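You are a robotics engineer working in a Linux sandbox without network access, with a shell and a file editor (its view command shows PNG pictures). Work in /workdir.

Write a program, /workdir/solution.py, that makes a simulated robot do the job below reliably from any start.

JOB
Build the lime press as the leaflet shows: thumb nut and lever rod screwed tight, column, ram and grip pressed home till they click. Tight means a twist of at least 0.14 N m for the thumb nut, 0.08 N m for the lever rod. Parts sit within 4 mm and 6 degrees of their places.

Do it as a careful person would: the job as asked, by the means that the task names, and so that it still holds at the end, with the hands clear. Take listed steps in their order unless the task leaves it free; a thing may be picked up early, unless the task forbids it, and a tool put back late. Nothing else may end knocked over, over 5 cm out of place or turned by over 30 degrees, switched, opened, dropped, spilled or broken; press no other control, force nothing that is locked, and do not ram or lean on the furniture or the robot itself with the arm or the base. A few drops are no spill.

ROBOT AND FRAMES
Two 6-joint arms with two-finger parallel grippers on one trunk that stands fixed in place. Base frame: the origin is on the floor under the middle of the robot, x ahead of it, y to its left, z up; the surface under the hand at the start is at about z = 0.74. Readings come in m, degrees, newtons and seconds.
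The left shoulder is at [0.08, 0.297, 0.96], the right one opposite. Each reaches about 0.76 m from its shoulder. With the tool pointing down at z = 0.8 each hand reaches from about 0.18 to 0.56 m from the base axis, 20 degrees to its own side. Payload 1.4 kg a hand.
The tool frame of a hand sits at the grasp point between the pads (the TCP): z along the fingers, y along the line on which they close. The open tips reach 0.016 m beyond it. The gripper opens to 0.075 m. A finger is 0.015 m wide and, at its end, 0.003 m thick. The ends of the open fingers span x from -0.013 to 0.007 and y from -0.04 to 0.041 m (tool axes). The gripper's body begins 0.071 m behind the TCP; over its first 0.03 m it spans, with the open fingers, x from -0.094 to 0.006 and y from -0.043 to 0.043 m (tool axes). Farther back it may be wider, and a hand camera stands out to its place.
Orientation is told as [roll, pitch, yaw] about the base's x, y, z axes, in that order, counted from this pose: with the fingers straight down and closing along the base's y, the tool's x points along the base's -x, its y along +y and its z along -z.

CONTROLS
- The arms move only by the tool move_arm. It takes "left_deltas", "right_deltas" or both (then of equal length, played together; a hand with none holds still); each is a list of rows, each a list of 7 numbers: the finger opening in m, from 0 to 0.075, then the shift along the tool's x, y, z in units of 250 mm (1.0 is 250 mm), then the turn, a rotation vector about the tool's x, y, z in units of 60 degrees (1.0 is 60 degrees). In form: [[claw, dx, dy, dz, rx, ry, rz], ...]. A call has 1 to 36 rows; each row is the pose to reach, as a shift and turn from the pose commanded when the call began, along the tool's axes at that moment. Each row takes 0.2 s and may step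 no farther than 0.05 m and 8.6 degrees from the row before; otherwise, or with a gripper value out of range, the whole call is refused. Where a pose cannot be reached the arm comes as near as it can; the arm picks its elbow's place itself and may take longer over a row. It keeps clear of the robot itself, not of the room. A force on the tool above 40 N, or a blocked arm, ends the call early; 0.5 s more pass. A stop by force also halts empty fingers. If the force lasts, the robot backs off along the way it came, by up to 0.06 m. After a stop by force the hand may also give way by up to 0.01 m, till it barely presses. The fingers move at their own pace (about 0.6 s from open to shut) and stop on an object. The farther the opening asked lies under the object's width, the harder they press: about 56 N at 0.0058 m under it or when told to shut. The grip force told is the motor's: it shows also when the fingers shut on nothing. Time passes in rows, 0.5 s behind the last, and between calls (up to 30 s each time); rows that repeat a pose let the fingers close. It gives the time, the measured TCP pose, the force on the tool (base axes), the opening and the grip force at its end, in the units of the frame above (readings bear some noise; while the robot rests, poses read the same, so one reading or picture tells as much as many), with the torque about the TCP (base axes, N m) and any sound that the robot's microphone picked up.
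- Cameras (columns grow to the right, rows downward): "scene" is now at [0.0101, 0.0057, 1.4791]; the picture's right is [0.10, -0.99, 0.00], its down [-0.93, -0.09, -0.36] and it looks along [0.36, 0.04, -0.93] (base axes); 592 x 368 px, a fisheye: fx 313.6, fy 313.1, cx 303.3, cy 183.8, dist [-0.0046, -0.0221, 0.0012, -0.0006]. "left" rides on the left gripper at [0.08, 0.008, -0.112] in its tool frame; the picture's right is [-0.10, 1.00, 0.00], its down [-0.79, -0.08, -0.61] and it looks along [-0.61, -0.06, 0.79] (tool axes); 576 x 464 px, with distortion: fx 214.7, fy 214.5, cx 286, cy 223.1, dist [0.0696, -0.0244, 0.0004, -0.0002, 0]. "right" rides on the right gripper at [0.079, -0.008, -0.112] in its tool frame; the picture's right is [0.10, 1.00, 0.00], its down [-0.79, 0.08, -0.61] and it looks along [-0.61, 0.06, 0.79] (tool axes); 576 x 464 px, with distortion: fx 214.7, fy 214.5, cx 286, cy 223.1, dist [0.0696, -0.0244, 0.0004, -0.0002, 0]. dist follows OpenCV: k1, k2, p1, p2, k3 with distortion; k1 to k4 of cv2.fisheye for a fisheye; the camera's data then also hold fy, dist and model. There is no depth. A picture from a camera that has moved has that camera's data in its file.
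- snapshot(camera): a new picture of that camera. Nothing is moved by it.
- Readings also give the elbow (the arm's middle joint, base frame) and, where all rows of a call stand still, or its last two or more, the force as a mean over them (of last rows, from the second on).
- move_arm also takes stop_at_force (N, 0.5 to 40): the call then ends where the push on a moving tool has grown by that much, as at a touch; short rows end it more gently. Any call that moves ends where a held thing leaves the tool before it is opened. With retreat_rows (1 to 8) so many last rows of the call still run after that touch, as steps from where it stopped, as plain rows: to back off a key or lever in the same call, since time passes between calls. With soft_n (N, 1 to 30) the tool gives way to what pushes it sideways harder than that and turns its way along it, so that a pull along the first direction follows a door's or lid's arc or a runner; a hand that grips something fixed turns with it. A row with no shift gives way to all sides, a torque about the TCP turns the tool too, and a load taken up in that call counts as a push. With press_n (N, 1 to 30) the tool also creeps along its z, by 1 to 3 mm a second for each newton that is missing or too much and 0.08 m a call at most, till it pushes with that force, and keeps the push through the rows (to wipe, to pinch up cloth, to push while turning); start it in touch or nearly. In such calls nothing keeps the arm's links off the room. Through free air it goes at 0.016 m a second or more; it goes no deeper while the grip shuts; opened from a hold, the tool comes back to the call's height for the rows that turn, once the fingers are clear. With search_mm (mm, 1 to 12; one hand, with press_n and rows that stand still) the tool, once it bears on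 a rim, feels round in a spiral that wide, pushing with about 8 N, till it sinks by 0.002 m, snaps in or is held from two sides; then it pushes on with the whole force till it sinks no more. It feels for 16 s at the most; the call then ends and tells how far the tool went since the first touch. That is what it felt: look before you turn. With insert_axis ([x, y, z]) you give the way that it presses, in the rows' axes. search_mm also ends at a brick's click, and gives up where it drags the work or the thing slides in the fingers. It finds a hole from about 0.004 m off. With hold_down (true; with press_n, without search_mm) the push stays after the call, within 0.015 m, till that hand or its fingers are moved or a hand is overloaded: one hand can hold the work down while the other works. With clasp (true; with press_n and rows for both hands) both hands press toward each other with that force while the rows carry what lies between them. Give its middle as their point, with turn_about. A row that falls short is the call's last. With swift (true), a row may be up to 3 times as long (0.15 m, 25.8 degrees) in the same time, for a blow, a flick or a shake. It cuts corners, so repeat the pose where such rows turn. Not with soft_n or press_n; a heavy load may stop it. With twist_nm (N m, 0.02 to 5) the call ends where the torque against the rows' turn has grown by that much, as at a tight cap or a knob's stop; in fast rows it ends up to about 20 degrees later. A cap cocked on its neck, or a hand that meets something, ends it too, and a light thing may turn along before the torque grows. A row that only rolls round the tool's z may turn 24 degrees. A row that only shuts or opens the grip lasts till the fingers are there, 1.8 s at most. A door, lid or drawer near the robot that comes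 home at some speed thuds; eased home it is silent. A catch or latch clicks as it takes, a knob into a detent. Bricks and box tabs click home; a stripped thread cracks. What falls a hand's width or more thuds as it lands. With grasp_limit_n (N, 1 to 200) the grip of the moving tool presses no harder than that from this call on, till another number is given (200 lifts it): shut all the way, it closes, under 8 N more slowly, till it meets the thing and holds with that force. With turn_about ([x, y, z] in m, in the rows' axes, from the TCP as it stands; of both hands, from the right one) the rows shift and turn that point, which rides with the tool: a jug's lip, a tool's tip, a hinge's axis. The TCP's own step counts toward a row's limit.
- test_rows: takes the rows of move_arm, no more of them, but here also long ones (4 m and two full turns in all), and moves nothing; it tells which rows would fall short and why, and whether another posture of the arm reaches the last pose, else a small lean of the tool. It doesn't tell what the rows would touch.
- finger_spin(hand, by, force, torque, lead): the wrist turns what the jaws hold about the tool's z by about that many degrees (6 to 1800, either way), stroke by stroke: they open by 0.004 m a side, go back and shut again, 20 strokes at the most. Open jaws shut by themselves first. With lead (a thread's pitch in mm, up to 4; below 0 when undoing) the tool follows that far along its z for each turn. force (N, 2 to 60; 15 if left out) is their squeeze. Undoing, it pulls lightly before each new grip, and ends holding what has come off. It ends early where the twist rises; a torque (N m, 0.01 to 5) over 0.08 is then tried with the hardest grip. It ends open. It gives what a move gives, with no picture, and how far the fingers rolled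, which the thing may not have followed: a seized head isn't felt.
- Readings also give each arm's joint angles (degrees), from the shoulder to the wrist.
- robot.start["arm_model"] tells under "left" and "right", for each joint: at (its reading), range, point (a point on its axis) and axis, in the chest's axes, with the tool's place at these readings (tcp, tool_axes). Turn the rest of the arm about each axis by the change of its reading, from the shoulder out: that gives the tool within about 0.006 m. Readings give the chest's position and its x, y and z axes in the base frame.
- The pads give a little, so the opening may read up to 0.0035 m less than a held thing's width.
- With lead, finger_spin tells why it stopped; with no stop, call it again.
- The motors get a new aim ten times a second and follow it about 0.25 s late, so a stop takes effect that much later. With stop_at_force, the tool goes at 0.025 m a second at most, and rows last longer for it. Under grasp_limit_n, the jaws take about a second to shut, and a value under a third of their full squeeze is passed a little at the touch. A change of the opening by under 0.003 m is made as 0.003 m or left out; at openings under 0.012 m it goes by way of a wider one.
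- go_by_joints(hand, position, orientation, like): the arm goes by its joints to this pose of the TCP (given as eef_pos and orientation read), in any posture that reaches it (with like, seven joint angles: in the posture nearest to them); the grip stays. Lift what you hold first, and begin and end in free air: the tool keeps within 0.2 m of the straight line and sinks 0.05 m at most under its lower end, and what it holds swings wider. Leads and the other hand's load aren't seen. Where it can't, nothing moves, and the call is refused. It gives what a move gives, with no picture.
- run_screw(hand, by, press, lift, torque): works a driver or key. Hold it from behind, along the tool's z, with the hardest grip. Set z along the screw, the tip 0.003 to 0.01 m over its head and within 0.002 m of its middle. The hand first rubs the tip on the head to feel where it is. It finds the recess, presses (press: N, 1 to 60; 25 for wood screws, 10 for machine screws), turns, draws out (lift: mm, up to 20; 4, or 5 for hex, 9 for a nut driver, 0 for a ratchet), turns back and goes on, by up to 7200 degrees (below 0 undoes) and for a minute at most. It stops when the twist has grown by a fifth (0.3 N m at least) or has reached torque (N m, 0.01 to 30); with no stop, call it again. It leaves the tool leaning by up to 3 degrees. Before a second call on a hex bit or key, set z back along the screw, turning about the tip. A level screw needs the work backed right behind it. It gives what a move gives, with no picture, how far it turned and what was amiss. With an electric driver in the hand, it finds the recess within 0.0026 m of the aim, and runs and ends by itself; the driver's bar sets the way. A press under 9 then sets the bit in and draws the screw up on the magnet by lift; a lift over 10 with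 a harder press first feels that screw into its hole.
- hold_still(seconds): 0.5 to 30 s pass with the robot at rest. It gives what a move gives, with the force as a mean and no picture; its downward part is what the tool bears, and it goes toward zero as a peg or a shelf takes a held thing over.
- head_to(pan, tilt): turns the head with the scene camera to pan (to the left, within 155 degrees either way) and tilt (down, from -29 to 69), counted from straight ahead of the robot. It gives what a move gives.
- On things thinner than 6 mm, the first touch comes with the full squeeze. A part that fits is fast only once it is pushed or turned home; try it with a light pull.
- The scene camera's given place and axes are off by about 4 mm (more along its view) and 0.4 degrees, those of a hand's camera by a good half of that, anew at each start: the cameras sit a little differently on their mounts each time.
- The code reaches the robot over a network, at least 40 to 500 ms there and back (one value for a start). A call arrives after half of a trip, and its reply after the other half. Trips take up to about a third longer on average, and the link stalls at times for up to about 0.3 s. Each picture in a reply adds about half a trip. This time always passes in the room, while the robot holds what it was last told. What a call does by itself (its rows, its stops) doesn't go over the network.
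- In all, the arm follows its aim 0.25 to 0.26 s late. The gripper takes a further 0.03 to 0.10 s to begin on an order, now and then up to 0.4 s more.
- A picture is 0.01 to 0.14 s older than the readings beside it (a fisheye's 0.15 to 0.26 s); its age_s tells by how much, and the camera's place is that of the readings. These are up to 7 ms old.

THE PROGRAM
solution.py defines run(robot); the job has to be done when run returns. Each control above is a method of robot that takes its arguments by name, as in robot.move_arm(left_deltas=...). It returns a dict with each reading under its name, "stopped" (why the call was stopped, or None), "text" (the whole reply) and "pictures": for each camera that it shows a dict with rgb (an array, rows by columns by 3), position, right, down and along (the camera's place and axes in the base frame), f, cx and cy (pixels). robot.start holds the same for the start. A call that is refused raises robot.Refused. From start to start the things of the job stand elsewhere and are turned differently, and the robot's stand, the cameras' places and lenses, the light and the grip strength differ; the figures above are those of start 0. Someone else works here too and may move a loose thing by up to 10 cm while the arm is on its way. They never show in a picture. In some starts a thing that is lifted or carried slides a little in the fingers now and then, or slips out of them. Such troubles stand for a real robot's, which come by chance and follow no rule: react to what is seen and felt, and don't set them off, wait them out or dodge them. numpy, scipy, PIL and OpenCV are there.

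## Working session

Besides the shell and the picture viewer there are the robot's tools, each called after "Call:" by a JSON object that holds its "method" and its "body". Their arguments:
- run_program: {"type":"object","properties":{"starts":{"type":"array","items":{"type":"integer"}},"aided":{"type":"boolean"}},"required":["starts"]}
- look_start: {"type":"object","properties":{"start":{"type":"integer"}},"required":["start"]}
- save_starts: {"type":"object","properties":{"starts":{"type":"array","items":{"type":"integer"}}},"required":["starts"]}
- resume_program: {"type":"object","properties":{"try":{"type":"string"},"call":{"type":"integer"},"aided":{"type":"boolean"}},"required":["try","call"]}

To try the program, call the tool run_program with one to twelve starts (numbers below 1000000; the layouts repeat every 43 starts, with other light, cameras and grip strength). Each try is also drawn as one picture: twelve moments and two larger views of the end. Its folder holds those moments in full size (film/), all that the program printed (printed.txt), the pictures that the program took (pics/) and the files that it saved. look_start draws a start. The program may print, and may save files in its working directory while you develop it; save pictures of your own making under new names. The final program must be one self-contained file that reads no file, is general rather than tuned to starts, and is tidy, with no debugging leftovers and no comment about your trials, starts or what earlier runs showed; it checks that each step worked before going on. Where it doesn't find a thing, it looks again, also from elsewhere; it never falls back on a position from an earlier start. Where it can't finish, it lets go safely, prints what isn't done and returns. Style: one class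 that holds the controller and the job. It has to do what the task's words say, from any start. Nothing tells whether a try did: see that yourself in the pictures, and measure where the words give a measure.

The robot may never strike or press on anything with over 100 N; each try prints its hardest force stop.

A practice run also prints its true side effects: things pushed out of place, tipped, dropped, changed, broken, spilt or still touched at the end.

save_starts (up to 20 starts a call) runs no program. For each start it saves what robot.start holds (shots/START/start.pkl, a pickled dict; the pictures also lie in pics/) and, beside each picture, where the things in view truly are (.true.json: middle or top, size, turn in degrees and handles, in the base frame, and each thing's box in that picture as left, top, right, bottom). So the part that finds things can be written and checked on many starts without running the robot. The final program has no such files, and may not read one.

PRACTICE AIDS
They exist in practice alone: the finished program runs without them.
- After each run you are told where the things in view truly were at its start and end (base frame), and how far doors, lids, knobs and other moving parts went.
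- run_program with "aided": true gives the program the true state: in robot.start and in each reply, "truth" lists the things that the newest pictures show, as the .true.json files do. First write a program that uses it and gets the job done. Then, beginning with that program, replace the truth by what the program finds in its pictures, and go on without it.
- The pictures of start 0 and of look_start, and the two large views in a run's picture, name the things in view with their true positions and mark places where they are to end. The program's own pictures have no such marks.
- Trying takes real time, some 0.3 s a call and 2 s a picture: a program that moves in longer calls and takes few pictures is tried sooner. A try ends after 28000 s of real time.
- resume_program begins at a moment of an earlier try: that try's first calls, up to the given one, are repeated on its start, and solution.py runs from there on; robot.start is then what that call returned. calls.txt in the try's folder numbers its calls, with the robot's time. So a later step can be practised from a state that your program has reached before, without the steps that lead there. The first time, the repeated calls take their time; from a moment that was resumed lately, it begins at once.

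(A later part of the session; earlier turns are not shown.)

```bash
cd /workdir && cat src/d_job.py
```

```text
# ------------------------------------------------------------------ the job

def part(mate, seat, clear, entry, symmetry, grasps, squeeze=40, catch=0, thread=0, lead=1.38, tight=0):
    """mate: what it goes into or onto. seat: its place on the base. clear, entry: how far above that place it is
    free, and meets its mate. symmetry: the ways in which it fits (0: round). grasps: (x, z, least z of the
    fingers, width, depth on the pads). All in mm; squeeze in N."""
    return Record(mate=mate, seat=pose(np.array(seat) * MM), clear=clear * MM, entry=entry * MM, symmetry=symmetry,
                  grasps=np.array(grasps) * MM, squeeze=squeeze, catch=catch * MM, thread=thread * MM,
                  lead=lead * MM, tight=tight)


PARTS = {
    "column": part("base", (50, 0, 20), 28, 28, 4, [(0, 150, 0, 18, 2), (0, 135, 0, 18, 2), (0, 120, 0, 18, 2)]),
    "cup": part("base", (-25, 0, 20), 6.2, 6.2, 0, [(0, 40, 0, 51, 4)], 25),
    "ring arm": part("column", (50, 0, 100), 118, 104, 1, [(0, 23, 0, 32, 13), (-32, 5, 2.5, 22, 12)]),
    "funnel": part("ring arm", (-25, 0, 81), 28, 11, 0, [(0, 34, 28.5, 57, 9)], 25),
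    "strainer": part("funnel", (-25, 0, 115.3), 5.7, 5.7, 0, [(0, 11, 5.5, 57, 9)], 25),
    "dome": part("strainer", (-25, 0, 118.8), 22, 7, 0, [(0, 34, 29.5, 19, 9)]),
    "sleeve": part("column", (50, 0, 134), 84, 70, 4, [(0, 25, 0, 26, 7)]),
    "gear head": part("column", (50, 0, 172), 46, 32, 1, [(0, 20, 0, 31.4, 6), (-72, 20, 0, 28, 6)]),
    "nut": part("column", (50, 0, 204), 14, 14, 0, [(0, 8, 3, 26.5, 8)], thread=8.3, tight=0.14),
    "ram": part("gear head", (-25, 0, 150), 54, 54, 0, [(0, 78, 70, 18, 7)]),
    "rod": part("gear head", (10, -26, 177.3), 25, 25, 0, [(0, 46, 0, 16, 5)], thread=8.3, tight=0.08),
    "grip": part("rod", (10, -26, 233.3), 42, 42, 0, [(0, 30, 0, 23.5, 9)]),
}
LIFT = 0.055
PITCHES = (-30, -15, 0, 15, 25, 35, 45, 55, 65, 78, 90, 105, 120)
IN_HOLDER = {"column": (-72, 0, 14), "funnel": (-6, 0, 24), "ram": (48, 0, 14), "rod": (88, 0, 14)}
TRUNK = shape([box(115, 410, 760, 895, 40), cone(55, 55, 890, 1560, -30)], [circle(1, 0)])
OPEN = 0.075
FRICTION = np.array([0.3, 0.85, 0.85, 0.6, 0.45, 0.45]) * DEG
PLAY = np.array([0.14, 0, 0, 0, 0.05, 0.03]) * DEG
GIVE = np.array([0.15, 0.1, 0.1, 0.8, 0.6, 0.3]) * DEG
# An arm's calibration: twist of the shoulder, joint offsets, flex per torque of three joints, twist of the tool.
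USUAL = np.r_[np.zeros(4), -0.8 * DEG, np.zeros(7), np.array([0.05, 0.04, 0.15]) * DEG, np.zeros(6)]
DOUBT = np.r_[np.array([11, 7, 5]) * MM, np.array([0.3, 0.5, 0.6, 0.6, 0.6, 0.9, 2.8, 2.5, 2.5]) * DEG,
              np.array([0.015, 0.02, 0.12]) * DEG, np.full(3, 1.2 * MM), np.full(3, 0.3 * DEG)]
JITTER = spread(0.5, 0.13)
IDLE_TWIST = 0.055
IN_HAND = spread(np.array([1.2, 0.6, 1.2]), np.array([0.5, 1.2, 0.5]))


class Trouble(Exception):
    """A step did not work out."""


class PressBuilder:
    def __init__(self, robot):
        self.robot = robot
        self.reply = robot.start
        self.random = np.random.default_rng(0)
        self.arms = {side: self.make_arm(side) for side in HANDS}
        self.things = {}
        self.built = []
        self.clutter = []
        self.snapped = False

    # -------------------------------------------------------------- knowing where the arms are

    def make_arm(self, side):
        start = self.robot.start
        joints = np.array(start["arm_model"][side]["point"]) + start["chest position"]
        arm = Record(side=side, shoulder=pose((*joints[0, :2], joints[1, 2])), calibration=USUAL.copy(),
                     cov=np.diag(DOUBT ** 2), sightings=[], friction=FRICTION.copy(), bias=np.zeros(6),
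                     heading=np.zeros(6), opening=OPEN, held=None, fingers=np.eye(4), trim=np.eye(4),
                     watching=False)
        arm.q = arm.aim = self.read_joints(arm)
        arm.mount = inv(self.read_tool(side)) @ make_view(start["pictures"][side]).pose
        return arm

    def read_tool(self, side):
        turn = Rotation.from_euler("xyz", self.reply[side + "_orientation"], degrees=True)
        return pose(self.reply[side + "_eef_pos"], turn.as_matrix() @ np.diag([-1.0, 1.0, -1.0]))

    def read_joints(self, arm):
        return posture(inv(arm.shoulder) @ self.read_tool(arm.side))

    def width(self, arm):
        return self.reply[arm.side + "_gripper_width"]

    def tool(self, arm, q=None, calibration=None):
        """Where the tool truly is at these joint angles."""
        q = arm.q if q is None else q
        c = arm.calibration if calibration is None else calibration
        bent = q + c[6:12] + weight_torque(q) * np.r_[0, c[12:15], 0, 0]
        return arm.shoulder @ twist(c[:6]) @ chain(bent)[..., 6, :, :] @ twist(c[15:]) @ arm.trim

    def solve(self, arm, tools):
        """The joint angles at which the tool truly has these poses."""
        c = arm.calibration
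        q = posture(inv(arm.shoulder @ twist(c[:6])) @ tools @ inv(twist(c[15:]) @ arm.trim)) - c[6:12]
        return q - weight_torque(q) * np.r_[0, c[12:15], 0, 0]

    def camera(self, arm):
        """The hand camera's true pose in the tool frame."""
        return inv(arm.fingers) @ arm.mount

    def sensitivity(self, arm, q, frame):
        """Twists of the tool, in frame, for each number of the calibration."""
        back = np.linalg.inv(self.tool(arm, q)) @ frame
        change = np.array([inv(frame) @ self.tool(arm, q, arm.calibration + 1e-6 * unit) @ back
                           for unit in np.eye(len(USUAL))])
        return np.moveaxis(change[..., [0, 1, 2, 2, 0, 1], [3, 3, 3, 1, 2, 0]], 0, -1) / 1e-6

    def doubt(self, arm, frame, touching=False):
        """Covariance of the tool's pose as a twist of frame; a touch bends the arm unseen by the motors."""
        slope = self.sensitivity(arm, arm.q, frame)
        cov = slope @ arm.cov @ slope.T + carried(JITTER, inv(frame) @ self.tool(arm))
        if touching:
            give = adjoint(inv(frame) @ pose(self.tool(arm)[:3, 3])) @ jacobian(arm.q) * GIVE
            cov = cov + give @ give.T
        return cov

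    def recalibrate(self, arm):
        """Fits the arm's calibration to all the tool poses that its camera has measured."""
        for _ in range(4):
            info, pull = np.diag(DOUBT ** -2), (USUAL - arm.calibration) / DOUBT ** 2
            for q, tool, weight in arm.sightings:
                error = -untwist(inv(tool) @ self.tool(arm, q))
                slope = self.sensitivity(arm, q, tool)
                weight = weight / (1 + error @ weight @ error / 30) if len(arm.sightings) > 4 else weight
                info, pull = info + slope.T @ weight @ slope, pull + slope.T @ weight @ error
            arm.cov = np.linalg.inv(info)
            arm.calibration = arm.calibration + arm.cov @ pull

    # -------------------------------------------------------------- moving

    def other(self, arm):
        return self.arms["right" if arm.side == "left" else "left"]

    def take_reply(self, reply):
        self.reply = reply
        self.snapped |= "snap" in reply["text"]
        for arm in self.arms.values():
            read = self.read_joints(arm)
            arm.q = np.clip(arm.q, read - PLAY, read + PLAY)

    def anchor(self, arm):
        """Commands the pose that the arm has, so that the rows start from a known one."""
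        side = arm.side
        aim = self.read_joints(arm)
        self.take_reply(self.robot.go_by_joints(hand=side, position=self.reply[side + "_eef_pos"],
                                                orientation=self.reply[side + "_orientation"],
                                                like=self.reply[side + "_joint angles"]))
        arm.aim, arm.heading = aim, np.zeros(6)

    def send(self, arm, aims, **options):
        """Commands these joint angles in turn; gives all that the robot told."""
        steps, last = [], arm.aim
        for aim in aims:
            change = untwist(inv(chain(last)[6]) @ chain(aim)[6])
            count = 1 + int(max(norm(change[:3]) / 0.04, norm(change[3:]) / (7 * DEG)))
            steps += list(np.linspace(last, aim, count + 1)[1:])
            last = aim
        told = ""
        for first in range(0, len(steps), 36):
            batch = np.array(steps[first:first + 36])
            rows = [[float(arm.opening), *(untwist(T) / np.repeat([0.25, 60 * DEG], 3)).tolist()]
                    for T in inv(chain(arm.aim)[6]) @ chain(batch)[:, 6]]
            self.take_reply(self.robot.move_arm(**{arm.side + "_deltas": rows}, **options))
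            arm.aim = batch[-1]
            told += self.reply["text"]
            if self.reply["stopped"] or "out of reach" in self.reply["text"]:
                why = self.reply["stopped"] or "a pose was out of reach"
                self.anchor(arm)
                raise Trouble(f"the {arm.side} arm fell short: {why}")
        return told

    def drive(self, arm, path, push=0, learn=False, **options):
        """Follows a path of joint angles, leading each joint by its friction; push is added to the aims."""
        aims, last = [], arm.q
        for q in path:
            moving = np.abs(q - last) > 0.04 * DEG
            arm.heading = np.where(moving, np.sign(q - last), arm.heading)
            last = np.where(moving, q, last)
            aims.append(q + arm.bias + arm.heading * (arm.friction + PLAY))
        aims, before = list(np.array(aims) + push), arm.q
        if len(path) > 3:
            arm.q = path[-1] - 3 * PLAY * arm.heading
        told = self.send(arm, aims + aims[-1:], **options)
        if learn:
            moved = np.abs(arm.q - (path[-4] if len(path) > 3 else before)) > 0.3 * DEG
            short = np.clip(path[-1] - arm.q, -DEG, DEG) * moved
            arm.bias += 0.4 * short
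            arm.friction = np.clip(arm.friction + 0.15 * short * arm.heading, 0.3 * FRICTION, 2.5 * FRICTION)
        return told

    def straight(self, arm, start, goal, step=0.01):
        """Joint angles along a straight move of the tool."""
        shift, turn = goal[:3, 3] - start[:3, 3], untwist(inv(start) @ goal)[3:]
        count = 1 + int(max(norm(shift) / step, norm(turn) / (step * 5)))
        path = self.solve(arm, np.array([shifted(start, shift * k) @ twist(np.r_[0, 0, 0, turn * k])
                                         for k in np.arange(1, count + 1) / count]))
        if leeway(path).min() < -1 * DEG:
            raise Trouble(f"the {arm.side} arm cannot reach that far")
        return path

    def slide(self, arm, goal, step=0.01, **options):
        return self.drive(arm, self.straight(arm, self.tool(arm), goal, step), **options)

    def settle(self, arm, goal, point=None, within=0.5 * MM):
        """Trims the tool's pose till a point that rides with it is on the arc that the shoulder dips along."""
        point = goal[:3, 3] if point is None else point
        rider = inv(goal) @ pose(point)
        for _ in range(9):
            error = -untwist(pose(-point) @ self.tool(arm) @ rider)
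            slope = adjoint(pose(self.tool(arm)[:3, 3] - point)) @ jacobian(arm.q)
            weights = np.diag(1 / np.array([within, within, 1.6 * MM, 0.7 * DEG, 0.7 * DEG, 0.8 * DEG]))
            weights[:2, 2] = -slope[:2, 1] / slope[2, 1] / within
            error, slope = weights @ error, weights @ slope
            if max(norm(error[:2]), np.abs(error[2:]).max()) < 1:
                break
            reluctance = np.diag([12.0, 6, 12, 1, 1, 2]) / DEG ** 2
            change = np.linalg.solve(slope.T @ slope + reluctance, slope.T @ error)
            wanted = np.abs(change) > np.array([0.12, 0.12, 0.12, 0.03, 0.03, 0.15]) * DEG
            change[wanted] = np.linalg.solve((slope.T @ slope + reluctance)[np.ix_(wanted, wanted)],
                                             (slope.T @ error)[wanted])
            heading = np.where(wanted, np.sign(change), arm.heading)
            aim = arm.aim + wanted * change + (heading - arm.heading) * (0.7 * arm.friction + PLAY)
            arm.heading = heading
            self.send(arm, [aim])
        arm.bias += np.clip(arm.aim - arm.q - arm.heading * (arm.friction + PLAY) - arm.bias, -DEG / 2, DEG / 2)

    def dipped(self, q, depth):
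        """The posture in which the shoulder alone has lowered the tool by depth."""
        return q - np.eye(6)[1] * depth / jacobian(q)[2, 1]

    def set_fingers(self, arm, opening, **options):
        arm.opening = opening
        return self.send(arm, [arm.aim] * 2, **options)

    # -------------------------------------------------------------- keeping clear

    def bodies(self, names=None):
        return [(SHAPES[name], T) for name, T in self.things.items() if names is None or name in names]

    def balls(self, arm, q, opening, load=None):
        """Centres (by posture) and radii of balls that cover the arm, its hand and a (shape, pose) load."""
        hand = hand_balls(round(opening, 3))
        if load:
            hand = np.vstack([hand, np.c_[apply(load[1], load[0].skin), np.zeros(len(load[0].skin))]])
        tools = self.tool(arm, q)
        joints = (arm.shoulder @ chain(q))[:, :, :3, 3]
        links = [joints[:, j] + k * (joints[:, j + 1] - joints[:, j])
                 for j, count in ((1, 4), (2, 5), (3, 2)) for k in np.arange(1, count + 1) / count]
        centres = hand[:, :3] @ tools[:, :3, :3].transpose(0, 2, 1) + tools[:, None, :3, 3]
        return np.concatenate([centres, np.stack(links, 1)], 1), np.r_[hand[:, 3], np.full(len(links), 0.045)]

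    def load(self, arm):
        return arm.held and (SHAPES[arm.held.name], arm.held.pose)

    def clearance(self, arm, q, opening=None, load=None, without=(), table=True, alone=False):
        """Least distance, up to 5 cm, from everything else in each of these postures."""
        centres, radii = self.balls(arm, q, self.width(arm) if opening is None else opening, load)
        gaps = np.full(centres.shape[:2], 0.05)
        if table:
            gaps = np.minimum(gaps, centres[..., 2] - TABLE - radii)
        radii = np.broadcast_to(radii, gaps.shape)
        for form, T in [*self.bodies(set(self.things) - set(without)), *self.clutter, (TRUNK, np.eye(4))]:
            local = apply(inv(T), centres)
            near = norm(np.maximum(np.abs(local - form.middle) - form.size / 2, 0)) - radii < 0.05
            if near.any():
                gaps[near] = np.minimum(gaps[near], distance(form.solids, local[near]) - radii[near])
        if not alone:
            partner = self.other(arm)
            others, sizes = self.balls(partner, partner.q[None], self.width(partner), self.load(partner))
            for big in (sizes > 0.03, sizes <= 0.03):
                apart = cKDTree(others[0][big]).query(centres, distance_upper_bound=0.16)[0]
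                gaps = np.minimum(gaps, apart - sizes[big].max() - radii - 0.01)
        return gaps.min(1)

    def joint_line(self, start, goal):
        """Postures from start to goal, close enough for one row each."""
        tools = chain(np.linspace(start, goal, 9))[:, 6]
        length = max(norm(np.diff(tools[:, :3, 3], axis=0)).sum() / 0.028, np.abs(goal - start).max() / (5 * DEG))
        return np.linspace(start, goal, 2 + int(length))[1:]

    def route(self, arm, goal):
        """A clear path of joint angles to the goal: the direct one, or the shortest detour found."""
        start, load = arm.q, self.load(arm)
        ends = np.array([start, goal])
        tight, tips = 0.8 * self.clearance(arm, ends, load=load) - 2 * MM, chain(ends)[:, 6, :3, 3]

        def slack(postures, margin):
            """Clearance beyond the margin, which is less near a tight start or goal."""
            away = norm(chain(postures)[:, 6, None, :3, 3] - tips)
            return self.clearance(arm, postures, load=load) - np.minimum(margin, (tight + 0.2 * away).min(1))

        def through(stops, margin):
            path = np.vstack([self.joint_line(a, b) for a, b in zip((start, *stops), (*stops, goal))])
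            clear = leeway(path).min() > min(0, leeway(start)) - DEG and all(
                slack(path[k::4], margin).min() > 0 for k in range(min(4, len(path))))
            return path if clear else None

        path = through((), 0.032)
        for margin, scatter in itertools.product((0.032, 0.018), (0.03, 0.05, 0.08, 0.12, 0.16, 0.22)):
            if path is not None:
                break
            share = np.tile([[0.0], [1.0]], (100, 1)) + self.random.normal(0, 0.3, (200, 1))
            tools = self.tool(arm, start + np.clip(share, 0, 1) * (goal - start))
            tools[:, :3, 3] += scatter * (self.random.normal(0, 0.7, (200, 3)) + (-0.2, 0, 0.7))
            tools = np.array([T @ twist(np.r_[0, 0, 0, self.random.normal(0, 2 * scatter, 3)]) for T in tools])
            stops = self.solve(arm, tools)
            good = leeway(stops) > 0
            good[good] = slack(stops[good], margin) > 0.004
            detours = [(stop,) for stop in stops[good]]
            detours += list(zip(stops[0::2][good[0::2]], stops[1::2][good[1::2]]))
            detours.sort(key=lambda way: norm(np.diff([start, *way, goal], axis=0) * [2, 2, 2, 1, 1, 0.5]).sum())
            path = next((found for way in detours[:60] if (found := through(way, margin)) is not None), None)
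        if path is None:
            raise Trouble(f"no clear way for the {arm.side} arm")
        gaps = self.clearance(arm, np.vstack([start, path]), load=load)
        rows = np.ceil(0.044 / np.maximum(np.minimum(gaps[1:], gaps[:-1]), 0.015)).astype(int)
        return np.vstack([np.linspace(a, b, count + 1)[1:] for a, b, count in zip([start, *path], path, rows)])

    def travel(self, arm, goal):
        """Goes round all obstacles to a tool pose."""
        arm.trim, arm.watching = np.eye(4), False
        q = self.solve(arm, goal)
        if leeway(q) < -DEG:
            raise Trouble(f"the {arm.side} arm cannot reach that far")
        path = self.route(arm, q)
        last = path[-2] if len(path) > 1 else arm.q
        self.drive(arm, np.vstack([path[:-1], last + (q - last) * np.array([[0.55], [0.85], [1]])]), learn=True)

    def park(self, arm):
        """Draws the arm back to its own side, out of the way and of the head camera's view."""
        side = 1 if arm.side == "left" else -1
        goal = tool_pose((0.2, side * 0.56, 1.04), side * 55 * DEG, 35 * DEG)
        if norm(self.tool(arm)[:3, 3] - goal[:3, 3]) > 0.03:
            self.travel(arm, goal)

    # -------------------------------------------------------------- looking

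    def look(self, arm):
        """A picture from a hand's camera, with the camera's true pose and the hands blocked out."""
        view = make_view(self.robot.snapshot(camera=arm.side)["pictures"][arm.side])
        read = posture(inv(arm.shoulder) @ view.pose @ inv(arm.mount))
        arm.q = np.clip(arm.q, read - PLAY, read + PLAY)
        view.pose = self.tool(arm) @ self.camera(arm)
        for each in self.arms.values():
            block_out_hand(view, self.tool(each), self.width(each))
        return view

    def find_fingers(self, arm, picture):
        """Measures how the fingers sit before the hand's camera."""
        view = make_view(picture)
        view.pose = arm.mount
        seen = fit(view, [(finger_outline(self.width(arm)), np.eye(4))], np.eye(4),
                   spread(np.array([2, 2, 3.2]), 0.2))
        if seen.share > 0.5:
            arm.fingers = twist(seen.step)
        return seen.share > 0.5

    def places(self):
        """Where everything is, held things too."""
        return {**self.things, **{arm.held.name: self.tool(arm) @ arm.held.pose
                                  for arm in self.arms.values() if arm.held}}

    def fit_things(self, view, names, frame, cov):
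        places = self.places()
        return fit(view, [(SHAPES[name], places[name]) for name in names], frame, cov,
                   [(SHAPES[name], T) for name, T in places.items() if name not in names])

    def measure(self, cameras, frame, doubts, touching=None):
        """Corrects the poses of parts, and of the arms that look, against the rest of the press.

        doubts holds a covariance for each part, as a twist of frame; it is brought up to date.
        Gives for each part the largest share of its edges that a camera found.
        """
        keys = [arm.side for arm in cameras] + list(doubts)
        cov = block_diag(*(self.doubt(arm, frame, arm is touching) for arm in cameras), *doubts.values())
        holders = {arm.held.name: arm for arm in cameras if arm.held}
        press = [name for name in ("base", *self.built) if name not in doubts]
        shares = dict.fromkeys(doubts, 0.0)
        for camera in cameras:
            view = self.look(camera)
            for name in (None, *doubts):
                signs = [(key == name) + (name in holders and key == holders[name].side) - (key == camera.side)
                         for key in keys]
                mix = np.kron(signs, np.eye(6))
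                prior = mix @ cov @ mix.T
                view.pose = self.tool(camera) @ self.camera(camera)
                seen = self.fit_things(view, [name] if name else press, frame, prior)
                if seen.share < 0.27 or seen.count < 25:
                    continue
                if name:
                    shares[name] = max(shares[name], seen.share)
                gain = cov @ mix.T @ np.linalg.inv(prior)
                cov = cov - gain @ (prior - np.linalg.inv(seen.info + np.linalg.inv(prior))) @ gain.T
                for key, step in zip(keys, (gain @ seen.step).reshape(-1, 6)):
                    if key in self.arms:
                        arm = self.arms[key]
                        arm.trim = arm.trim @ nudged(np.eye(4), inv(self.tool(arm)) @ frame, step)
                    elif key in holders:
                        held = holders[key].held
                        held.pose = nudged(held.pose, inv(self.tool(holders[key])) @ frame, step)
                    else:
                        self.things[key] = nudged(self.things[key], frame, step)
        for name in doubts:
            block = slice(6 * keys.index(name), 6 * keys.index(name) + 6)
            doubts[name] = cov[block, block]
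        return shares

    def viewpoints(self, arm, point, distances, pitches, rolls=(0,)):
        """Reachable postures in which the hand's camera has a free view of a point."""
        tools = []
        for azimuth, pitch, roll, far in itertools.product(range(-120, 121, 15), pitches, rolls, distances):
            turn = tool_pose((0, 0, 0), azimuth * DEG, pitch * DEG) @ upright(0, 0, 0, roll * DEG)
            tools.append(shifted(turn, point - apply(turn, arm.mount[:3, 3] + far * np.array([-0.26, 0, 0.966]))))
        q = self.solve(arm, np.array(tools))
        q = q[leeway(q) > 6 * DEG]
        return q[self.clearance(arm, q, OPEN) > 0.035] if len(q) else q

    def calibrate(self, arm):
        """Looks at the base from where the arm's errors are least known, till they are known well."""
        base = self.things["base"]
        choices = self.viewpoints(arm, apply(base, (0, 0, 0.02)), (0.24, 0.33), (0, 15, 30, 45), (-60, 0, 60))
        for _ in range(12):
            slopes = self.sensitivity(arm, choices, base) / np.sqrt(np.diag(JITTER))[:, None]
            unknown = np.einsum("nij,jk,nik->n", slopes, arm.cov, slopes)
            if len(arm.sightings) >= 7:
                return
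            best = np.argmax(unknown) if arm.sightings else np.argmin(norm(choices - choices.mean(0)))
            q, choices = choices[best], np.delete(choices, best, 0)
            try:
                self.travel(arm, self.tool(arm, q))
            except Trouble:
                continue
            view, cov = self.look(arm), self.doubt(arm, base)
            seen = self.fit_things(view, ["base"], base, cov)
            if seen.share > 0.35 and seen.count > 150:
                held_back = np.linalg.solve(seen.info + 0.02 * np.linalg.inv(cov), np.linalg.solve(cov, seen.step))
                tool = base @ inv(twist(seen.step + held_back)) @ inv(base) @ self.tool(arm)
                noise = carried(np.linalg.inv(seen.info), inv(tool) @ base) + JITTER
                arm.sightings.append((arm.q, tool, np.linalg.inv(noise)))
                self.recalibrate(arm)
        raise Trouble(f"the {arm.side} hand's camera does not find the base")
```

```bash
cd /workdir && cat src/e_job.py
```

```text
    # -------------------------------------------------------------- choosing how to hold a part

    def holds(self, name):
        """The ways to hold a part, each with the tool's pose in the part's frame."""
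        spec, found = PARTS[name], []
        pitches = PITCHES + (-60, -75, -90, -105, -120) * int(tilt_of(self.things[name]) > 1)
        for (k, (x, z, floor, width, depth)), pitch, azimuth in itertools.product(
                enumerate(spec.grasps), pitches, range(0, 360, 90 if spec.symmetry else 15)):
            tool = tool_pose((x, 0, z), azimuth * DEG, pitch * DEG) @ pose((MM, 0, -depth))
            tool[2, 3] += max(0, floor - apply(tool, finger_slices(0)[0, 0])[:, 2].min())
            hand = hand_balls(round(width + 0.002, 3))
            if (distance(SHAPES[name].solids, apply(tool, hand[:, :3])) - hand[:, 3]).min() > -0.5 * MM:
                found.append(Record(tool=tool, width=width, opening=min(OPEN, width + 0.022), pitch=pitch,
                                    kind=(k, pitch, azimuth if spec.symmetry == 1 else 0)))
        return found

    def rate(self, arm, name, holds, place, lift):
        """How well each hold can reach a part at this place from above; minus infinity if it cannot."""
        tools = np.array([[shifted(place @ hold.tool, k * lift * UP) for k in (0, 0.3, 0.6, 1)] for hold in holds])
        q = self.solve(arm, tools)
        room = np.where(np.abs(tools[:, 0, 2, 1]) < 0.1, leeway(q).min(1), -1)
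        scores = np.full(len(holds), -np.inf)
        for opening in {hold.opening for hold in holds}:
            good = (room > 3 * DEG) & np.array([hold.opening == opening for hold in holds])
            if good.any():
                gap = self.clearance(arm, q[good].reshape(-1, 6), opening, without=[name], table=False, alone=True)
                gap = gap.reshape(-1, 4).min(1)
                centres, radii = self.balls(arm, q[good, 0], opening)
                over = centres[..., 2] - radii - TABLE - np.where(radii > 7.5 * MM, 8 * MM, MM)
                worth = np.minimum(room[good] / (25 * DEG), 1) + np.minimum(gap / 0.02, 1)
                scores[good] = np.where((gap > 3 * MM) & (over.min(1) > 0), worth, -np.inf)
        return scores - np.abs(np.arctan2(-tools[:, 0, 2, 0], -tools[:, 0, 2, 2]) / DEG - 25) / 90

    def seat(self, name):
        """Where a part belongs, given where its mate has come to sit."""
        spec = PARTS[name]
        if spec.mate == "base":
            return self.things["base"] @ spec.seat
        return self.things[spec.mate] @ inv(PARTS[spec.mate].seat) @ spec.seat

    def ratings(self, name, holds, place, lift=LIFT):
        return [self.rate(arm, name, holds, place, lift) for arm in self.arms.values()]

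    def pair(self, holds, takes, gives):
        """The best arm and holds for a move, from the ratings at both its ends."""
        best = Record(score=-np.inf)
        for arm, first, second in zip(self.arms.values(), takes, gives):
            for kind in {hold.kind for hold, score in zip(holds, first) if np.isfinite(score)}:
                same = [k for k, hold in enumerate(holds) if hold.kind == kind]
                take, give = same[np.argmax(first[same])], same[np.argmax(second[same])]
                score = first[take] + second[give] + min(first[take], second[give])
                if score > best.score:
                    best = Record(score=score, arm=arm, take=holds[take], give=holds[give])
        return best

    def free_spots(self, name):
        """Places on the table with room around them, the best first."""
        base = self.things["base"][:2, 3]
        spots = np.array([(x, base[1] + y, TABLE + 0.02) for x in np.arange(0.28, 0.52, 0.03)
                          for y in np.arange(-0.33, 0.34, 0.03)])
        bodies = self.bodies(set(self.things) - {name}) + self.clutter
        room = np.min([distance(form.solids, apply(inv(T), spots)) for form, T in bodies], 0)
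        worth = np.minimum(room, 0.14) - 0.15 * norm(spots[:, :2] - (0.36, np.clip(base[1], -0.05, 0.05)))
        chosen = []
        for k in np.argsort(-worth):
            if room[k] > norm(SHAPES[name].size[:2]) / 2 + 0.015 and all(norm(spots[k] - s) > 0.08 for s in chosen):
                chosen.append(spots[k])
        return chosen[:6]

    def plan(self, name):
        """How to move a part next: to its seat, or else to a place on the table from where that can be done."""
        holds, source, spec = self.holds(name), self.things[name], PARTS[name]
        takes = self.ratings(name, holds, source)
        gives = self.ratings(name, holds, self.seat(name), spec.clear + 0.025)
        best = self.pair(holds, takes, gives)
        best.stop = None
        if best.score > 2.6:
            return best
        middle = apply(source, SHAPES[name].middle)
        lying = tilt_of(source) > 1
        turns = range(0, 360, 30) if spec.symmetry == 1 or lying else (0, 30, 60) if spec.symmetry else (0,)
        for spot, turn in itertools.product(self.free_spots(name), turns):
            stop = upright(*spot[:2], 0, turn * DEG) @ shifted(source, -middle * (1, 1, 0))
            stop[2, 3] = source[2, 3] if lying else TABLE
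            there = self.ratings(name, holds, stop)
            first = self.pair(holds, takes, there)
            first.score, first.stop = min(first.score + 1, self.pair(holds, there, gives).score) - 1.5, stop
            best = max(best, first, key=lambda way: way.score)
        if not np.isfinite(best.score):
            raise Trouble(f"neither hand can bring the {name} to its place")
        return best

    # -------------------------------------------------------------- taking a part

    def sight_part(self, arm, name, cov):
        """Corrects the pose of a resting part from a new picture; tells whether it is there."""
        T = self.things[name]
        frame = pose(apply(T, SHAPES[name].middle))
        seen = self.fit_things(self.look(arm), [name], frame, cov)
        if seen.share > 0.25:
            self.things[name] = nudged(T, frame, seen.step)
        return seen.share > 0.25

    def take(self, arm, name, hold):
        """Grips a part and lifts it."""
        arm.opening = hold.opening
        self.travel(arm, shifted(self.things[name] @ hold.tool, LIFT * UP))
        tilt = 0.5 if name in IN_HOLDER else 0.01
        turn = 4 if PARTS[name].symmetry or tilt_of(self.things[name]) > 1 else 0.01
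        if not self.sight_part(arm, name, spread(np.array([3, 3, 0.3]), np.array([tilt, tilt, turn]))):
            raise Trouble(f"the {name} is not where it was")
        goal = self.things[name] @ hold.tool
        self.slide(arm, shifted(goal, (LIFT - 0.01) * UP))
        self.slide(arm, shifted(goal, MM * UP), learn=True)
        self.settle(arm, goal, within=0.8 * MM)
        self.set_fingers(arm, 0.0, grasp_limit_n=PARTS[name].squeeze)
        if abs(self.width(arm) - hold.width + 0.5 * MM) > 4 * MM:
            self.set_fingers(arm, hold.opening)
            self.slide(arm, shifted(goal, LIFT * UP))
            raise Trouble(f"the fingers missed the {name}")
        off = untwist(inv(self.tool(arm)) @ self.things.pop(name) @ hold.tool) * [1, 0, 1, 0, 1, 0]
        arm.held = Record(name=name, pose=twist(off) @ inv(hold.tool), width=self.width(arm), cov=IN_HAND)
        self.slide(arm, shifted(self.tool(arm), LIFT * UP), learn=True)

    def release(self, arm, lift=LIFT):
        """Leaves the held part where it is and rises."""
        name, tool = arm.held.name, self.tool(arm)
        self.things[name] = tool @ arm.held.pose
        self.set_fingers(arm, min(OPEN, arm.held.width + 0.018))
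        arm.held = None
        self.slide(arm, shifted(tool, lift * UP))

    def put_down(self, arm, place):
        name, goal = arm.held.name, place @ inv(arm.held.pose)
        self.travel(arm, shifted(goal, LIFT * UP))
        self.slide(arm, shifted(goal, 6 * MM * UP), learn=True)
        self.slide(arm, shifted(goal, -2 * MM * UP), 0.003)
        self.release(arm)
        self.things[name] = shifted(place, (self.things[name] - place)[:3, 3] * (1, 1, 0))

    def fetch(self, name):
        """Takes a part in a hold that also reaches its seat, setting it down and taking it anew if need be."""
        for _ in range(4):
            plan = self.plan(name)
            arm = plan.arm
            self.park(self.other(arm))
            self.take(arm, name, plan.take)
            arm.held.pose = arm.held.pose @ plan.take.tool @ inv(plan.give.tool)
            if plan.stop is None:
                return arm
            self.put_down(arm, plan.stop)
        raise Trouble(f"the {name} cannot be brought into a good hold")

    # -------------------------------------------------------------- fitting a part

    def watch(self, watcher, point):
        """Brings the free hand's camera to see a point from the side of the working hand's."""
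        arm = self.other(watcher)
        choices = self.viewpoints(watcher, point, (0.2, 0.25, 0.31), (35, 50, 65))
        if not len(choices):
            return
        eyes = (self.tool(watcher, choices) @ watcher.mount)[:, :3, 3] - point
        own = (self.tool(arm) @ arm.mount)[:3, 3] - point
        across = np.abs(eyes[:, 0] * own[1] - eyes[:, 1] * own[0]) / norm(eyes) ** 1.5 / norm(own[:2])
        watcher.opening = OPEN
        for k in np.argsort(-across)[:3]:
            try:
                self.travel(watcher, self.tool(watcher, choices[k]))
                watcher.watching = True
                return
            except Trouble:
                continue

    def cameras(self, arm):
        return [arm] + [self.other(arm)] * self.other(arm).watching

    def sight_load(self, arm, touching=False):
        """Measures the held part and its mate."""
        held, mate = arm.held, PARTS[arm.held.name].mate
        frame = pose((self.tool(arm) @ held.pose)[:3, 3])
        doubts = {held.name: carried(held.cov + 0.15 * IN_HAND, inv(frame) @ self.tool(arm))}
        if mate not in ("base", "column"):
            doubts[mate] = carried(spread(np.array([0.4, 0.4, 0.2]), np.array([0.3, 0.3, 0.5 if PARTS[mate].symmetry else 0.01])),
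                                   inv(frame) @ self.things[mate])
        shares = self.measure(self.cameras(arm), frame, doubts, arm if touching else None)
        held.cov = carried(doubts[held.name], inv(self.tool(arm)) @ frame)
        return shares[held.name]

    def height(self, arm):
        """How far the held part is above its seat."""
        return (self.tool(arm) @ arm.held.pose)[2, 3] - self.seat(arm.held.name)[2, 3]

    def over_seat(self, arm, height):
        """The tool's pose with the held part this high above its seat."""
        return self.seat(arm.held.name) @ pose(height * UP) @ inv(arm.held.pose)

    def push(self, arm, force, q=None):
        """What to add to the joints' aims for a downward force through the held part's axis."""
        q = arm.q if q is None else q
        lever = self.tool(arm, q)[:3, :3] @ arm.held.pose[:3, 3]
        return jacobian(q).T @ np.r_[-force * UP, np.cross(lever, -force * UP)] / STIFFNESS

    def press(self, arm, force, rows=3):
        """Pushes down with this force, without moving aside."""
        goal = arm.q + arm.bias + self.push(arm, force)
        arm.heading = np.zeros(6)
        return self.send(arm, [*np.linspace(arm.aim, goal, rows + 1)[1:], goal])

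    def probe(self, arm, aside):
        """Sets the held part down at its mate's mouth."""
        entry = PARTS[arm.held.name].entry
        entering = self.solve(arm, shifted(self.over_seat(arm, entry), aside))
        hover = self.tool(arm, self.dipped(entering, -3.5 * MM))
        self.slide(arm, hover, 0.004)
        self.settle(arm, hover, (hover @ arm.held.pose)[:3, 3], 0.5 * MM)
        self.drive(arm, np.linspace(arm.q, self.dipped(arm.q, self.height(arm) - entry + 4.5 * MM), 5)[1:])

    def stir(self, arm, aside, radius, force=2.5):
        """Spirals out and back with a light push, so that a part that stands on a rim finds the opening."""
        tool = shifted(self.over_seat(arm, min(PARTS[arm.held.name].entry, self.height(arm))), aside)
        turn = np.linspace(0, 1, 28)[1:]
        reach = radius * np.minimum(0.3 + turn, 6 * (1 - turn))
        path = self.solve(arm, np.array([shifted(tool, r * np.array([np.cos(a), np.sin(a), 0]))
                                         for r, a in zip(reach, 6 * np.pi * turn)]))
        self.drive(arm, path, self.push(arm, force))

    def enter(self, arm):
        """Feels the held part into the mouth of its mate."""
        spec = PARTS[arm.held.name]
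        for attempt in range(7):
            aside = np.r_[self.random.normal(0, 0.4 * MM * max(0, attempt - 1), 2), 0]
            self.probe(arm, aside)
            if spec.entry - self.height(arm) > 3.2 * MM:
                return
            self.stir(arm, aside, (3 + min(attempt, 2)) * MM)
            if spec.entry - self.height(arm) > 7 * MM:
                return
            trim = arm.trim
            self.sight_load(arm, touching=True)
            if spec.entry - self.height(arm) > 2.5 * MM:
                return
            arm.trim = trim
            self.slide(arm, self.over_seat(arm, spec.entry + 6 * MM), 0.004)
            self.sight_load(arm)
        raise Trouble(f"the {arm.held.name} does not find its way in")

    def bring(self, arm):
        """Carries the held part over its mate and measures both."""
        spec = PARTS[arm.held.name]
        self.travel(arm, self.over_seat(arm, spec.clear + 0.025))
        self.slide(arm, self.over_seat(arm, spec.clear + 0.009), 0.005, learn=True)
        self.watch(self.other(arm), apply(self.seat(arm.held.name), (spec.clear + 0.01) * UP))
        self.sight_load(arm)
        if spec.clear > spec.entry:
            self.slide(arm, self.over_seat(arm, spec.entry + 0.006), 0.005)

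    def lower(self, arm, rest=0.0):
        """Slides the entered part down till it is this near its seat."""
        force = 1.5
        for _ in range(10):
            height = self.height(arm)
            if height < rest + 1.5 * MM:
                return
            goal = max(rest, height - 0.03)
            self.slide(arm, self.over_seat(arm, goal), 0.006, push=self.push(arm, force))
            force = min(8, force + 0.4 * max(0, self.height(arm) - goal) / MM)
        raise Trouble(f"the {arm.held.name} does not slide down")

    def click(self, arm):
        """Presses the held part home, harder each time, till it snaps in."""
        self.set_fingers(arm, 0.0, grasp_limit_n=200)
        for force in (9, 14, 19, 24, 30):
            if self.snapped:
                break
            self.press(arm, force)
        self.press(arm, 0)
        return self.snapped

    # -------------------------------------------------------------- screwing

    def swung(self, arm, angles, height):
        """Joint angles with the held part over its seat, turned about its axis by each of these angles."""
        seat = self.seat(arm.held.name)
        return self.solve(arm, np.array([seat @ upright(0, 0, height, a) @ inv(arm.held.pose) for a in angles]))

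    def swing_room(self, arm):
        """How far the hand can turn with the part to either side."""
        angles = np.arange(-150, 151, 5) * DEG
        q = self.swung(arm, angles, 0.002)
        good = leeway(q) > 7 * DEG
        good[good] = self.clearance(arm, q[good], arm.held.width + 0.013, without=["column", "gear head"]) > 0.006
        middle = len(angles) // 2
        below, above = np.argmin(np.r_[good[middle - 1::-1], False]), np.argmin(np.r_[good[middle + 1:], False])
        return angles[middle - below], angles[middle + above]

    def turn_of(self, arm):
        return yaw_of(inv(self.seat(arm.held.name)) @ self.tool(arm) @ arm.held.pose)

    def swing(self, arm, goal, height, force=0):
        """Turns the hand about the part's axis; gives the twist that is left against tightening."""
        start = self.turn_of(arm)
        path = self.swung(arm, np.linspace(start, goal, 2 + int(abs(goal - start) / (6.5 * DEG)))[1:], height)
        self.drive(arm, path, np.array([self.push(arm, force, q) for q in path]))
        return self.reply[arm.side + "_moment"][2] - IDLE_TWIST

    def regrip(self, arm, angle, height, squeeze, exact=False):
        """Lets go of a screw, turns back and takes it anew."""
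        self.set_fingers(arm, arm.held.width + 0.013)
        self.swing(arm, angle, height - MM)
        goal = self.tool(arm, self.swung(arm, [angle], height)[0])
        if exact or norm(self.tool(arm)[:3, 3] - goal[:3, 3]) > 2.5 * MM:
            bias = arm.bias.copy()
            self.settle(arm, goal, within=MM)
            arm.bias = bias
        self.set_fingers(arm, 0.0, grasp_limit_n=squeeze)
        if abs(self.width(arm) - arm.held.width) > 3.5 * MM:
            raise Trouble(f"the fingers lost the {arm.held.name}")

    def screw(self, arm):
        """Runs the entered part down its thread stroke by stroke and tightens it."""
        spec = PARTS[arm.held.name]
        low, high = self.swing_room(arm)
        left = spec.thread
        while left > -3 * spec.lead:
            left -= (self.turn_of(arm) - low) / (2 * np.pi) * spec.lead
            resisted = self.swing(arm, low, max(left, 0), 1.5) > 0.9 * spec.tight
            if (resisted and left < 2.5 * spec.lead) or left < -0.5 * spec.lead:
                self.regrip(arm, min(high, low + 30 * DEG), max(left, 0), 200, exact=True)
                start = self.turn_of(arm)
                if any(self.swing(arm, start - k * DEG, max(left, 0)) > 2 * spec.tight for k in range(2, 20, 2)):
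                    return
            self.regrip(arm, high, max(left, 0), 25)
        raise Trouble(f"the {arm.held.name} does not get tight")
```

```bash
cd /workdir && cat dev/devbot.py dev/x10.py
```

```text
# ================= development layer
import pickle, base64, time, traceback
np.set_printoptions(precision=2, suppress=True, linewidth=200)
TRUE = {'press base': 'base', 'square column': 'column', 'juice cup': 'cup', 'ring arm': 'ring arm', 'funnel': 'funnel', 'strainer cone': 'strainer',
        'pressing dome': 'dome', 'spacer sleeve': 'sleeve', 'gear head': 'gear head', 'thumb nut': 'nut', 'ram': 'ram', 'lever rod': 'rod', 'lever grip': 'grip', 'parts holder': 'holder', 'leaflet': 'leaflet'}
MID = {'ring arm': (-46, 0), 'gear head': (-36, -11)}
U = np.array([1e3, 1e3, 1e3, 57.3, 57.3, 57.3])
def true_pose(t):
    n = TRUE[t['name']]; yaw = (t['yaw'] + (0 if n == 'holder' else 90)) * DEG
    if n == 'grip' and t['foot_top_z'][1] - t['foot_top_z'][0] < 0.04:
        return pose(t['centre'], rotation((0, 0, yaw)) @ rotation((0, np.pi / 2, 0))) @ pose((0, 0, -0.027))
    return upright(*t['centre'][:2], t['foot_top_z'][0], yaw) @ pose((*(-np.array(MID.get(n, (0, 0))) * MM), 0))
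class Spy:
    def __init__(s, robot): s.r = robot; s.start = robot.start; s.Refused = robot.Refused; s.n = 0; s.truth = {}; s.note(robot.start); s.trace = []
    def note(s, r):
        for t in r.get('truth') or []:
            if t['name'] in TRUE and not (t['name'] in ('parts holder', 'leaflet') and t['centre'][1] > 0.33): s.truth[TRUE[t['name']]] = dict(t, n=s.n)
    def __getattr__(s, k):
        def call(**kw):
            r = getattr(s.r, k)(**kw); s.n += 1; s.note(r)
            extra = [l for l in r['text'].split('\n') if not l.startswith(('left', 'right', 'chest', 'head', 'time', 'stops so'))] if k != 'snapshot' else []
            if extra: log('   >>', s.n, extra)
            return r
        return call
LOG = open('log.txt', 'w')
def log(*a): print(*a, file=LOG, flush=True)
class Dev(PressBuilder):
    keep = True
    def __init__(s, robot):
        super().__init__(Spy(robot))
    def look(s, arm):
        v = super().look(arm)
        if s.keep:
            pickle.dump(dict(view={k: x for k, x in vars(v).items() if k != 'tones'}, side=arm.side, things=dict(s.things), built=list(s.built), truth={k: t for k, t in s.robot.truth.items() if t['n'] == s.robot.n},
                             doubt=s.doubt(arm, np.eye(4)), arms={h: (s.tool(a), s.width(a), a.held and dict(vars(a.held))) for h, a in s.arms.items()}), open(f'v{s.robot.n:04d}.pkl', 'wb'))
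        return v
    def fit_things(s, view, names, frame, cov):
        r = super().fit_things(view, names, frame, cov); s.fits = getattr(s, 'fits', []) + ['%s %.2f/%d %s' % (names[0] if len(names) == 1 else 'press', r.share, r.count, short(r.step * U))]; return r
    def flush(s):
        for f in getattr(s, 'fits', []): log('      fit', s.robot.n, f)
        s.fits = []
    def save(s, tag):
        state = {k: v for k, v in vars(s).items() if k not in ('robot', 'reply')}
        pickle.dump(state, open(f'state_{tag}_{s.robot.n}.pkl', 'wb')); log('== state', tag, s.robot.n, 't', s.reply.get('time_s'))
    @classmethod
    def resumed(cls, robot, blob, n):
        s = cls.__new__(cls); vars(s).update(pickle.loads(base64.b64decode(blob))); s.robot = Spy(robot); s.robot.n = n; s.reply = robot.start
        vars(s).setdefault('snapped', False)
        for a in s.arms.values():
            for k, v in dict(trim=np.eye(4), watching=False).items(): vars(a).setdefault(k, v)
        if 'left_eef_pos' not in s.reply: s.take_reply(s.robot.hold_still(seconds=0.5))
        return s
    def true_survey(s):
        T = s.robot.truth
        for n, t in T.items():
            if n not in IN_HOLDER and n not in ('base', 'leaflet'): s.things[n] = true_pose(t)
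        for n, at in IN_HOLDER.items():
            if 'holder' in s.things: s.things[n] = s.things['holder'] @ pose(np.array(at) * MM)
        if 'base' in s.things:
            s.clutter = [(shape([box(300, 200, 0, 90, 50, 680)], [circle(1, 0)]), s.things['base'])]
            if 'leaflet' in T: s.clutter.append((shape([box(30, 212, -20, 302, 29)], [circle(1, 0)]), true_pose(T['leaflet']) @ pose((-0.0965, 0, 0), rotation((0, 28 * DEG, 0)))))
            else: s.clutter.append((shape([box(100, 260, 0, 100, 280, 80), box(100, 260, 100, 270, 330, 80)], [circle(1, 0)]), s.things['base']))
    def true_start(s):
        for arm in s.arms.values():
            log('fingers', s.find_fingers(arm, s.robot.start['pictures'][arm.side]), untwist(arm.fingers) * U); s.anchor(arm)
        s.true_survey()
        s.take_reply(s.robot.head_to(pan=0, tilt=58))
        for arm in s.arms.values():
            s.slide(arm, tool_pose((*s.tool(arm)[:2, 3], 1.05), 0, 30 * DEG), 0.03); s.park(arm)
        v = s.robot.snapshot(camera='scene'); pickle.dump(v, open('scene0.pkl', 'wb')); s.things['base'] = find_base(make_view(v['pictures']['scene'])); log(untwist(s.things['base']) * U)
        s.things['base'] = upright(round(s.things['base'][0, 3] / 0.05 + 0.1) * 0.05 - 0.005, round((s.things['base'][1, 3] - 0.03) / 0.05) * 0.05 + 0.03, TABLE); s.true_survey(); log(sorted(s.things))
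        for arm in s.arms.values():
            s.calibrate(arm); log('calib', arm.calibration[:6] * U, arm.calibration[6:15] / DEG, arm.calibration[15:] * U, 'fric', arm.friction / DEG, 'bias', arm.bias / DEG); s.park(arm)
        s.save('calib')
    def sight_load(s, arm, touching=False):
        r = super().sight_load(arm, touching); s.flush(); log('   load', s.robot.n, 'touch' * touching, 'est', s.where(arm), 'true', s.true_off(arm.held.name)); return r
    def where(s, arm): return short(untwist(inv(s.seat(arm.held.name)) @ s.tool(arm) @ arm.held.pose) * U)
    def true_off(s, n):
        t = s.robot.truth.get(n)
        if t is None or t['n'] < s.robot.n - 1: return None
        return short((inv(s.things['base'] @ PARTS[n].seat) @ np.r_[t['centre'], 1])[:3] * 1e3 - (*MID.get(n, (0, 0)), SHAPES[n].size[2] * 500)), 'yaw', t['yaw'] + 90, 'tilt', t['tilt']
    def sight_part(s, arm, name, cov):
        r = super().sight_part(arm, name, cov); s.flush(); return r
    def tell(s, arm, tag, pic=False):
        log('  ', tag, s.where(arm), 'F', s.reply[arm.side + '_contact_force'], 'w', s.width(arm), *((s.look(s.other(arm)) and s.true_off(arm.held.name),) if pic else ()))
    def plan(s, name):
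        t = time.process_time(); p = super().plan(name); log('---', name, p.arm.side, p.take.kind, 'score %.1f' % p.score, 'stop', None if p.stop is None else short(untwist(p.stop) * U), 'cpu %.1f' % (time.process_time() - t), 't', s.reply.get('time_s')); return p
    def probe(s, arm, aside):
        n = s.robot.n; super().probe(arm, aside); s.tell(arm, 'probe (%d calls)' % (s.robot.n - n))
    def stir(s, arm, *a, **k):
        super().stir(arm, *a, **k); s.tell(arm, 'stir')
    def swing(s, arm, goal, height, force=0):
        m = super().swing(arm, goal, height, force)
        if arm.opening == 0: s.keep, k = False, s.keep; s.look(arm); s.keep = k; log('   swing %.0f h %.1f' % (goal / DEG, height * 1e3), s.where(arm), 'M %.2f' % m, 'w', s.width(arm), s.true_off(arm.held.name))
        return m
    def press(s, arm, force, rows=3):
        r = super().press(arm, force, rows); s.tell(arm, 'press %g' % force); return r
    def check(s, arm, name):
        s.things[name] = frame = s.seat(name); d = {name: spread(np.array([0.7, 0.7, 2]), 1.2)}
        log('check', s.measure(s.cameras(arm), frame, d), short(untwist(inv(frame) @ s.things[name]) * U), s.true_off(name)); s.flush()
        s.built.append(name); s.save(name.replace(' ', ''))
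def short(v): return '[' + ' '.join('%.1f' % x for x in v) + ']'
def begin(robot):
    if BLOB: return Dev.resumed(robot, BLOB, CALL)
    s = Dev(robot); s.true_start(); return s
def run(robot):
    s = begin(robot); s.robot.hold_still(seconds=0.5)
    for n in ('funnel', 'strainer', 'dome'): s.things[n] = s.things['base'] @ PARTS[n].seat
    s.clutter = [(shape([box(300, 200, 0, 90, 50, 680)], [circle(1, 0)]), s.things['base']), (shape([box(30, 212, -20, 302, 29)], [circle(1, 0)]), upright(.681, .079, TABLE, 4 * DEG) @ pose((-0.0965, 0, 0), rotation((0, 28 * DEG, 0))))]
    for name in ('sleeve', 'gear head'):
        arm = s.fetch(name); s.bring(arm); s.enter(arm); s.lower(arm); s.release(arm, 0.05); s.check(arm, name); log(s.true_off('dome'))
    arm = s.fetch('ram'); s.bring(arm); s.save('ramhover'); s.enter(arm); s.tell(arm, 'in', True)
    for h in (35, 20, 12, 6, 0, -6):
        s.slide(arm, s.over_seat(arm, h * MM), 0.005, push=s.push(arm, 1.5)); s.tell(arm, 'down %d' % h, True)
        if s.height(arm) > (h + 4) * MM: break
    s.save('ramdown'); s.snapped = False; log(s.click(arm)); s.tell(arm, 'clicked', True); s.release(arm, 0.04); s.check(arm, 'ram'); log(s.true_off('dome'))
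    arm = s.fetch('rod'); s.bring(arm); s.save('rodhover'); s.enter(arm); s.tell(arm, 'in', True)
    for h in (16, 10, 4, 0):
        s.slide(arm, s.over_seat(arm, h * MM), 0.005, push=s.push(arm, 1.5)); s.tell(arm, 'down %d' % h, True)
        if s.height(arm) > (h + 3) * MM: break
    s.save('rodin')
```

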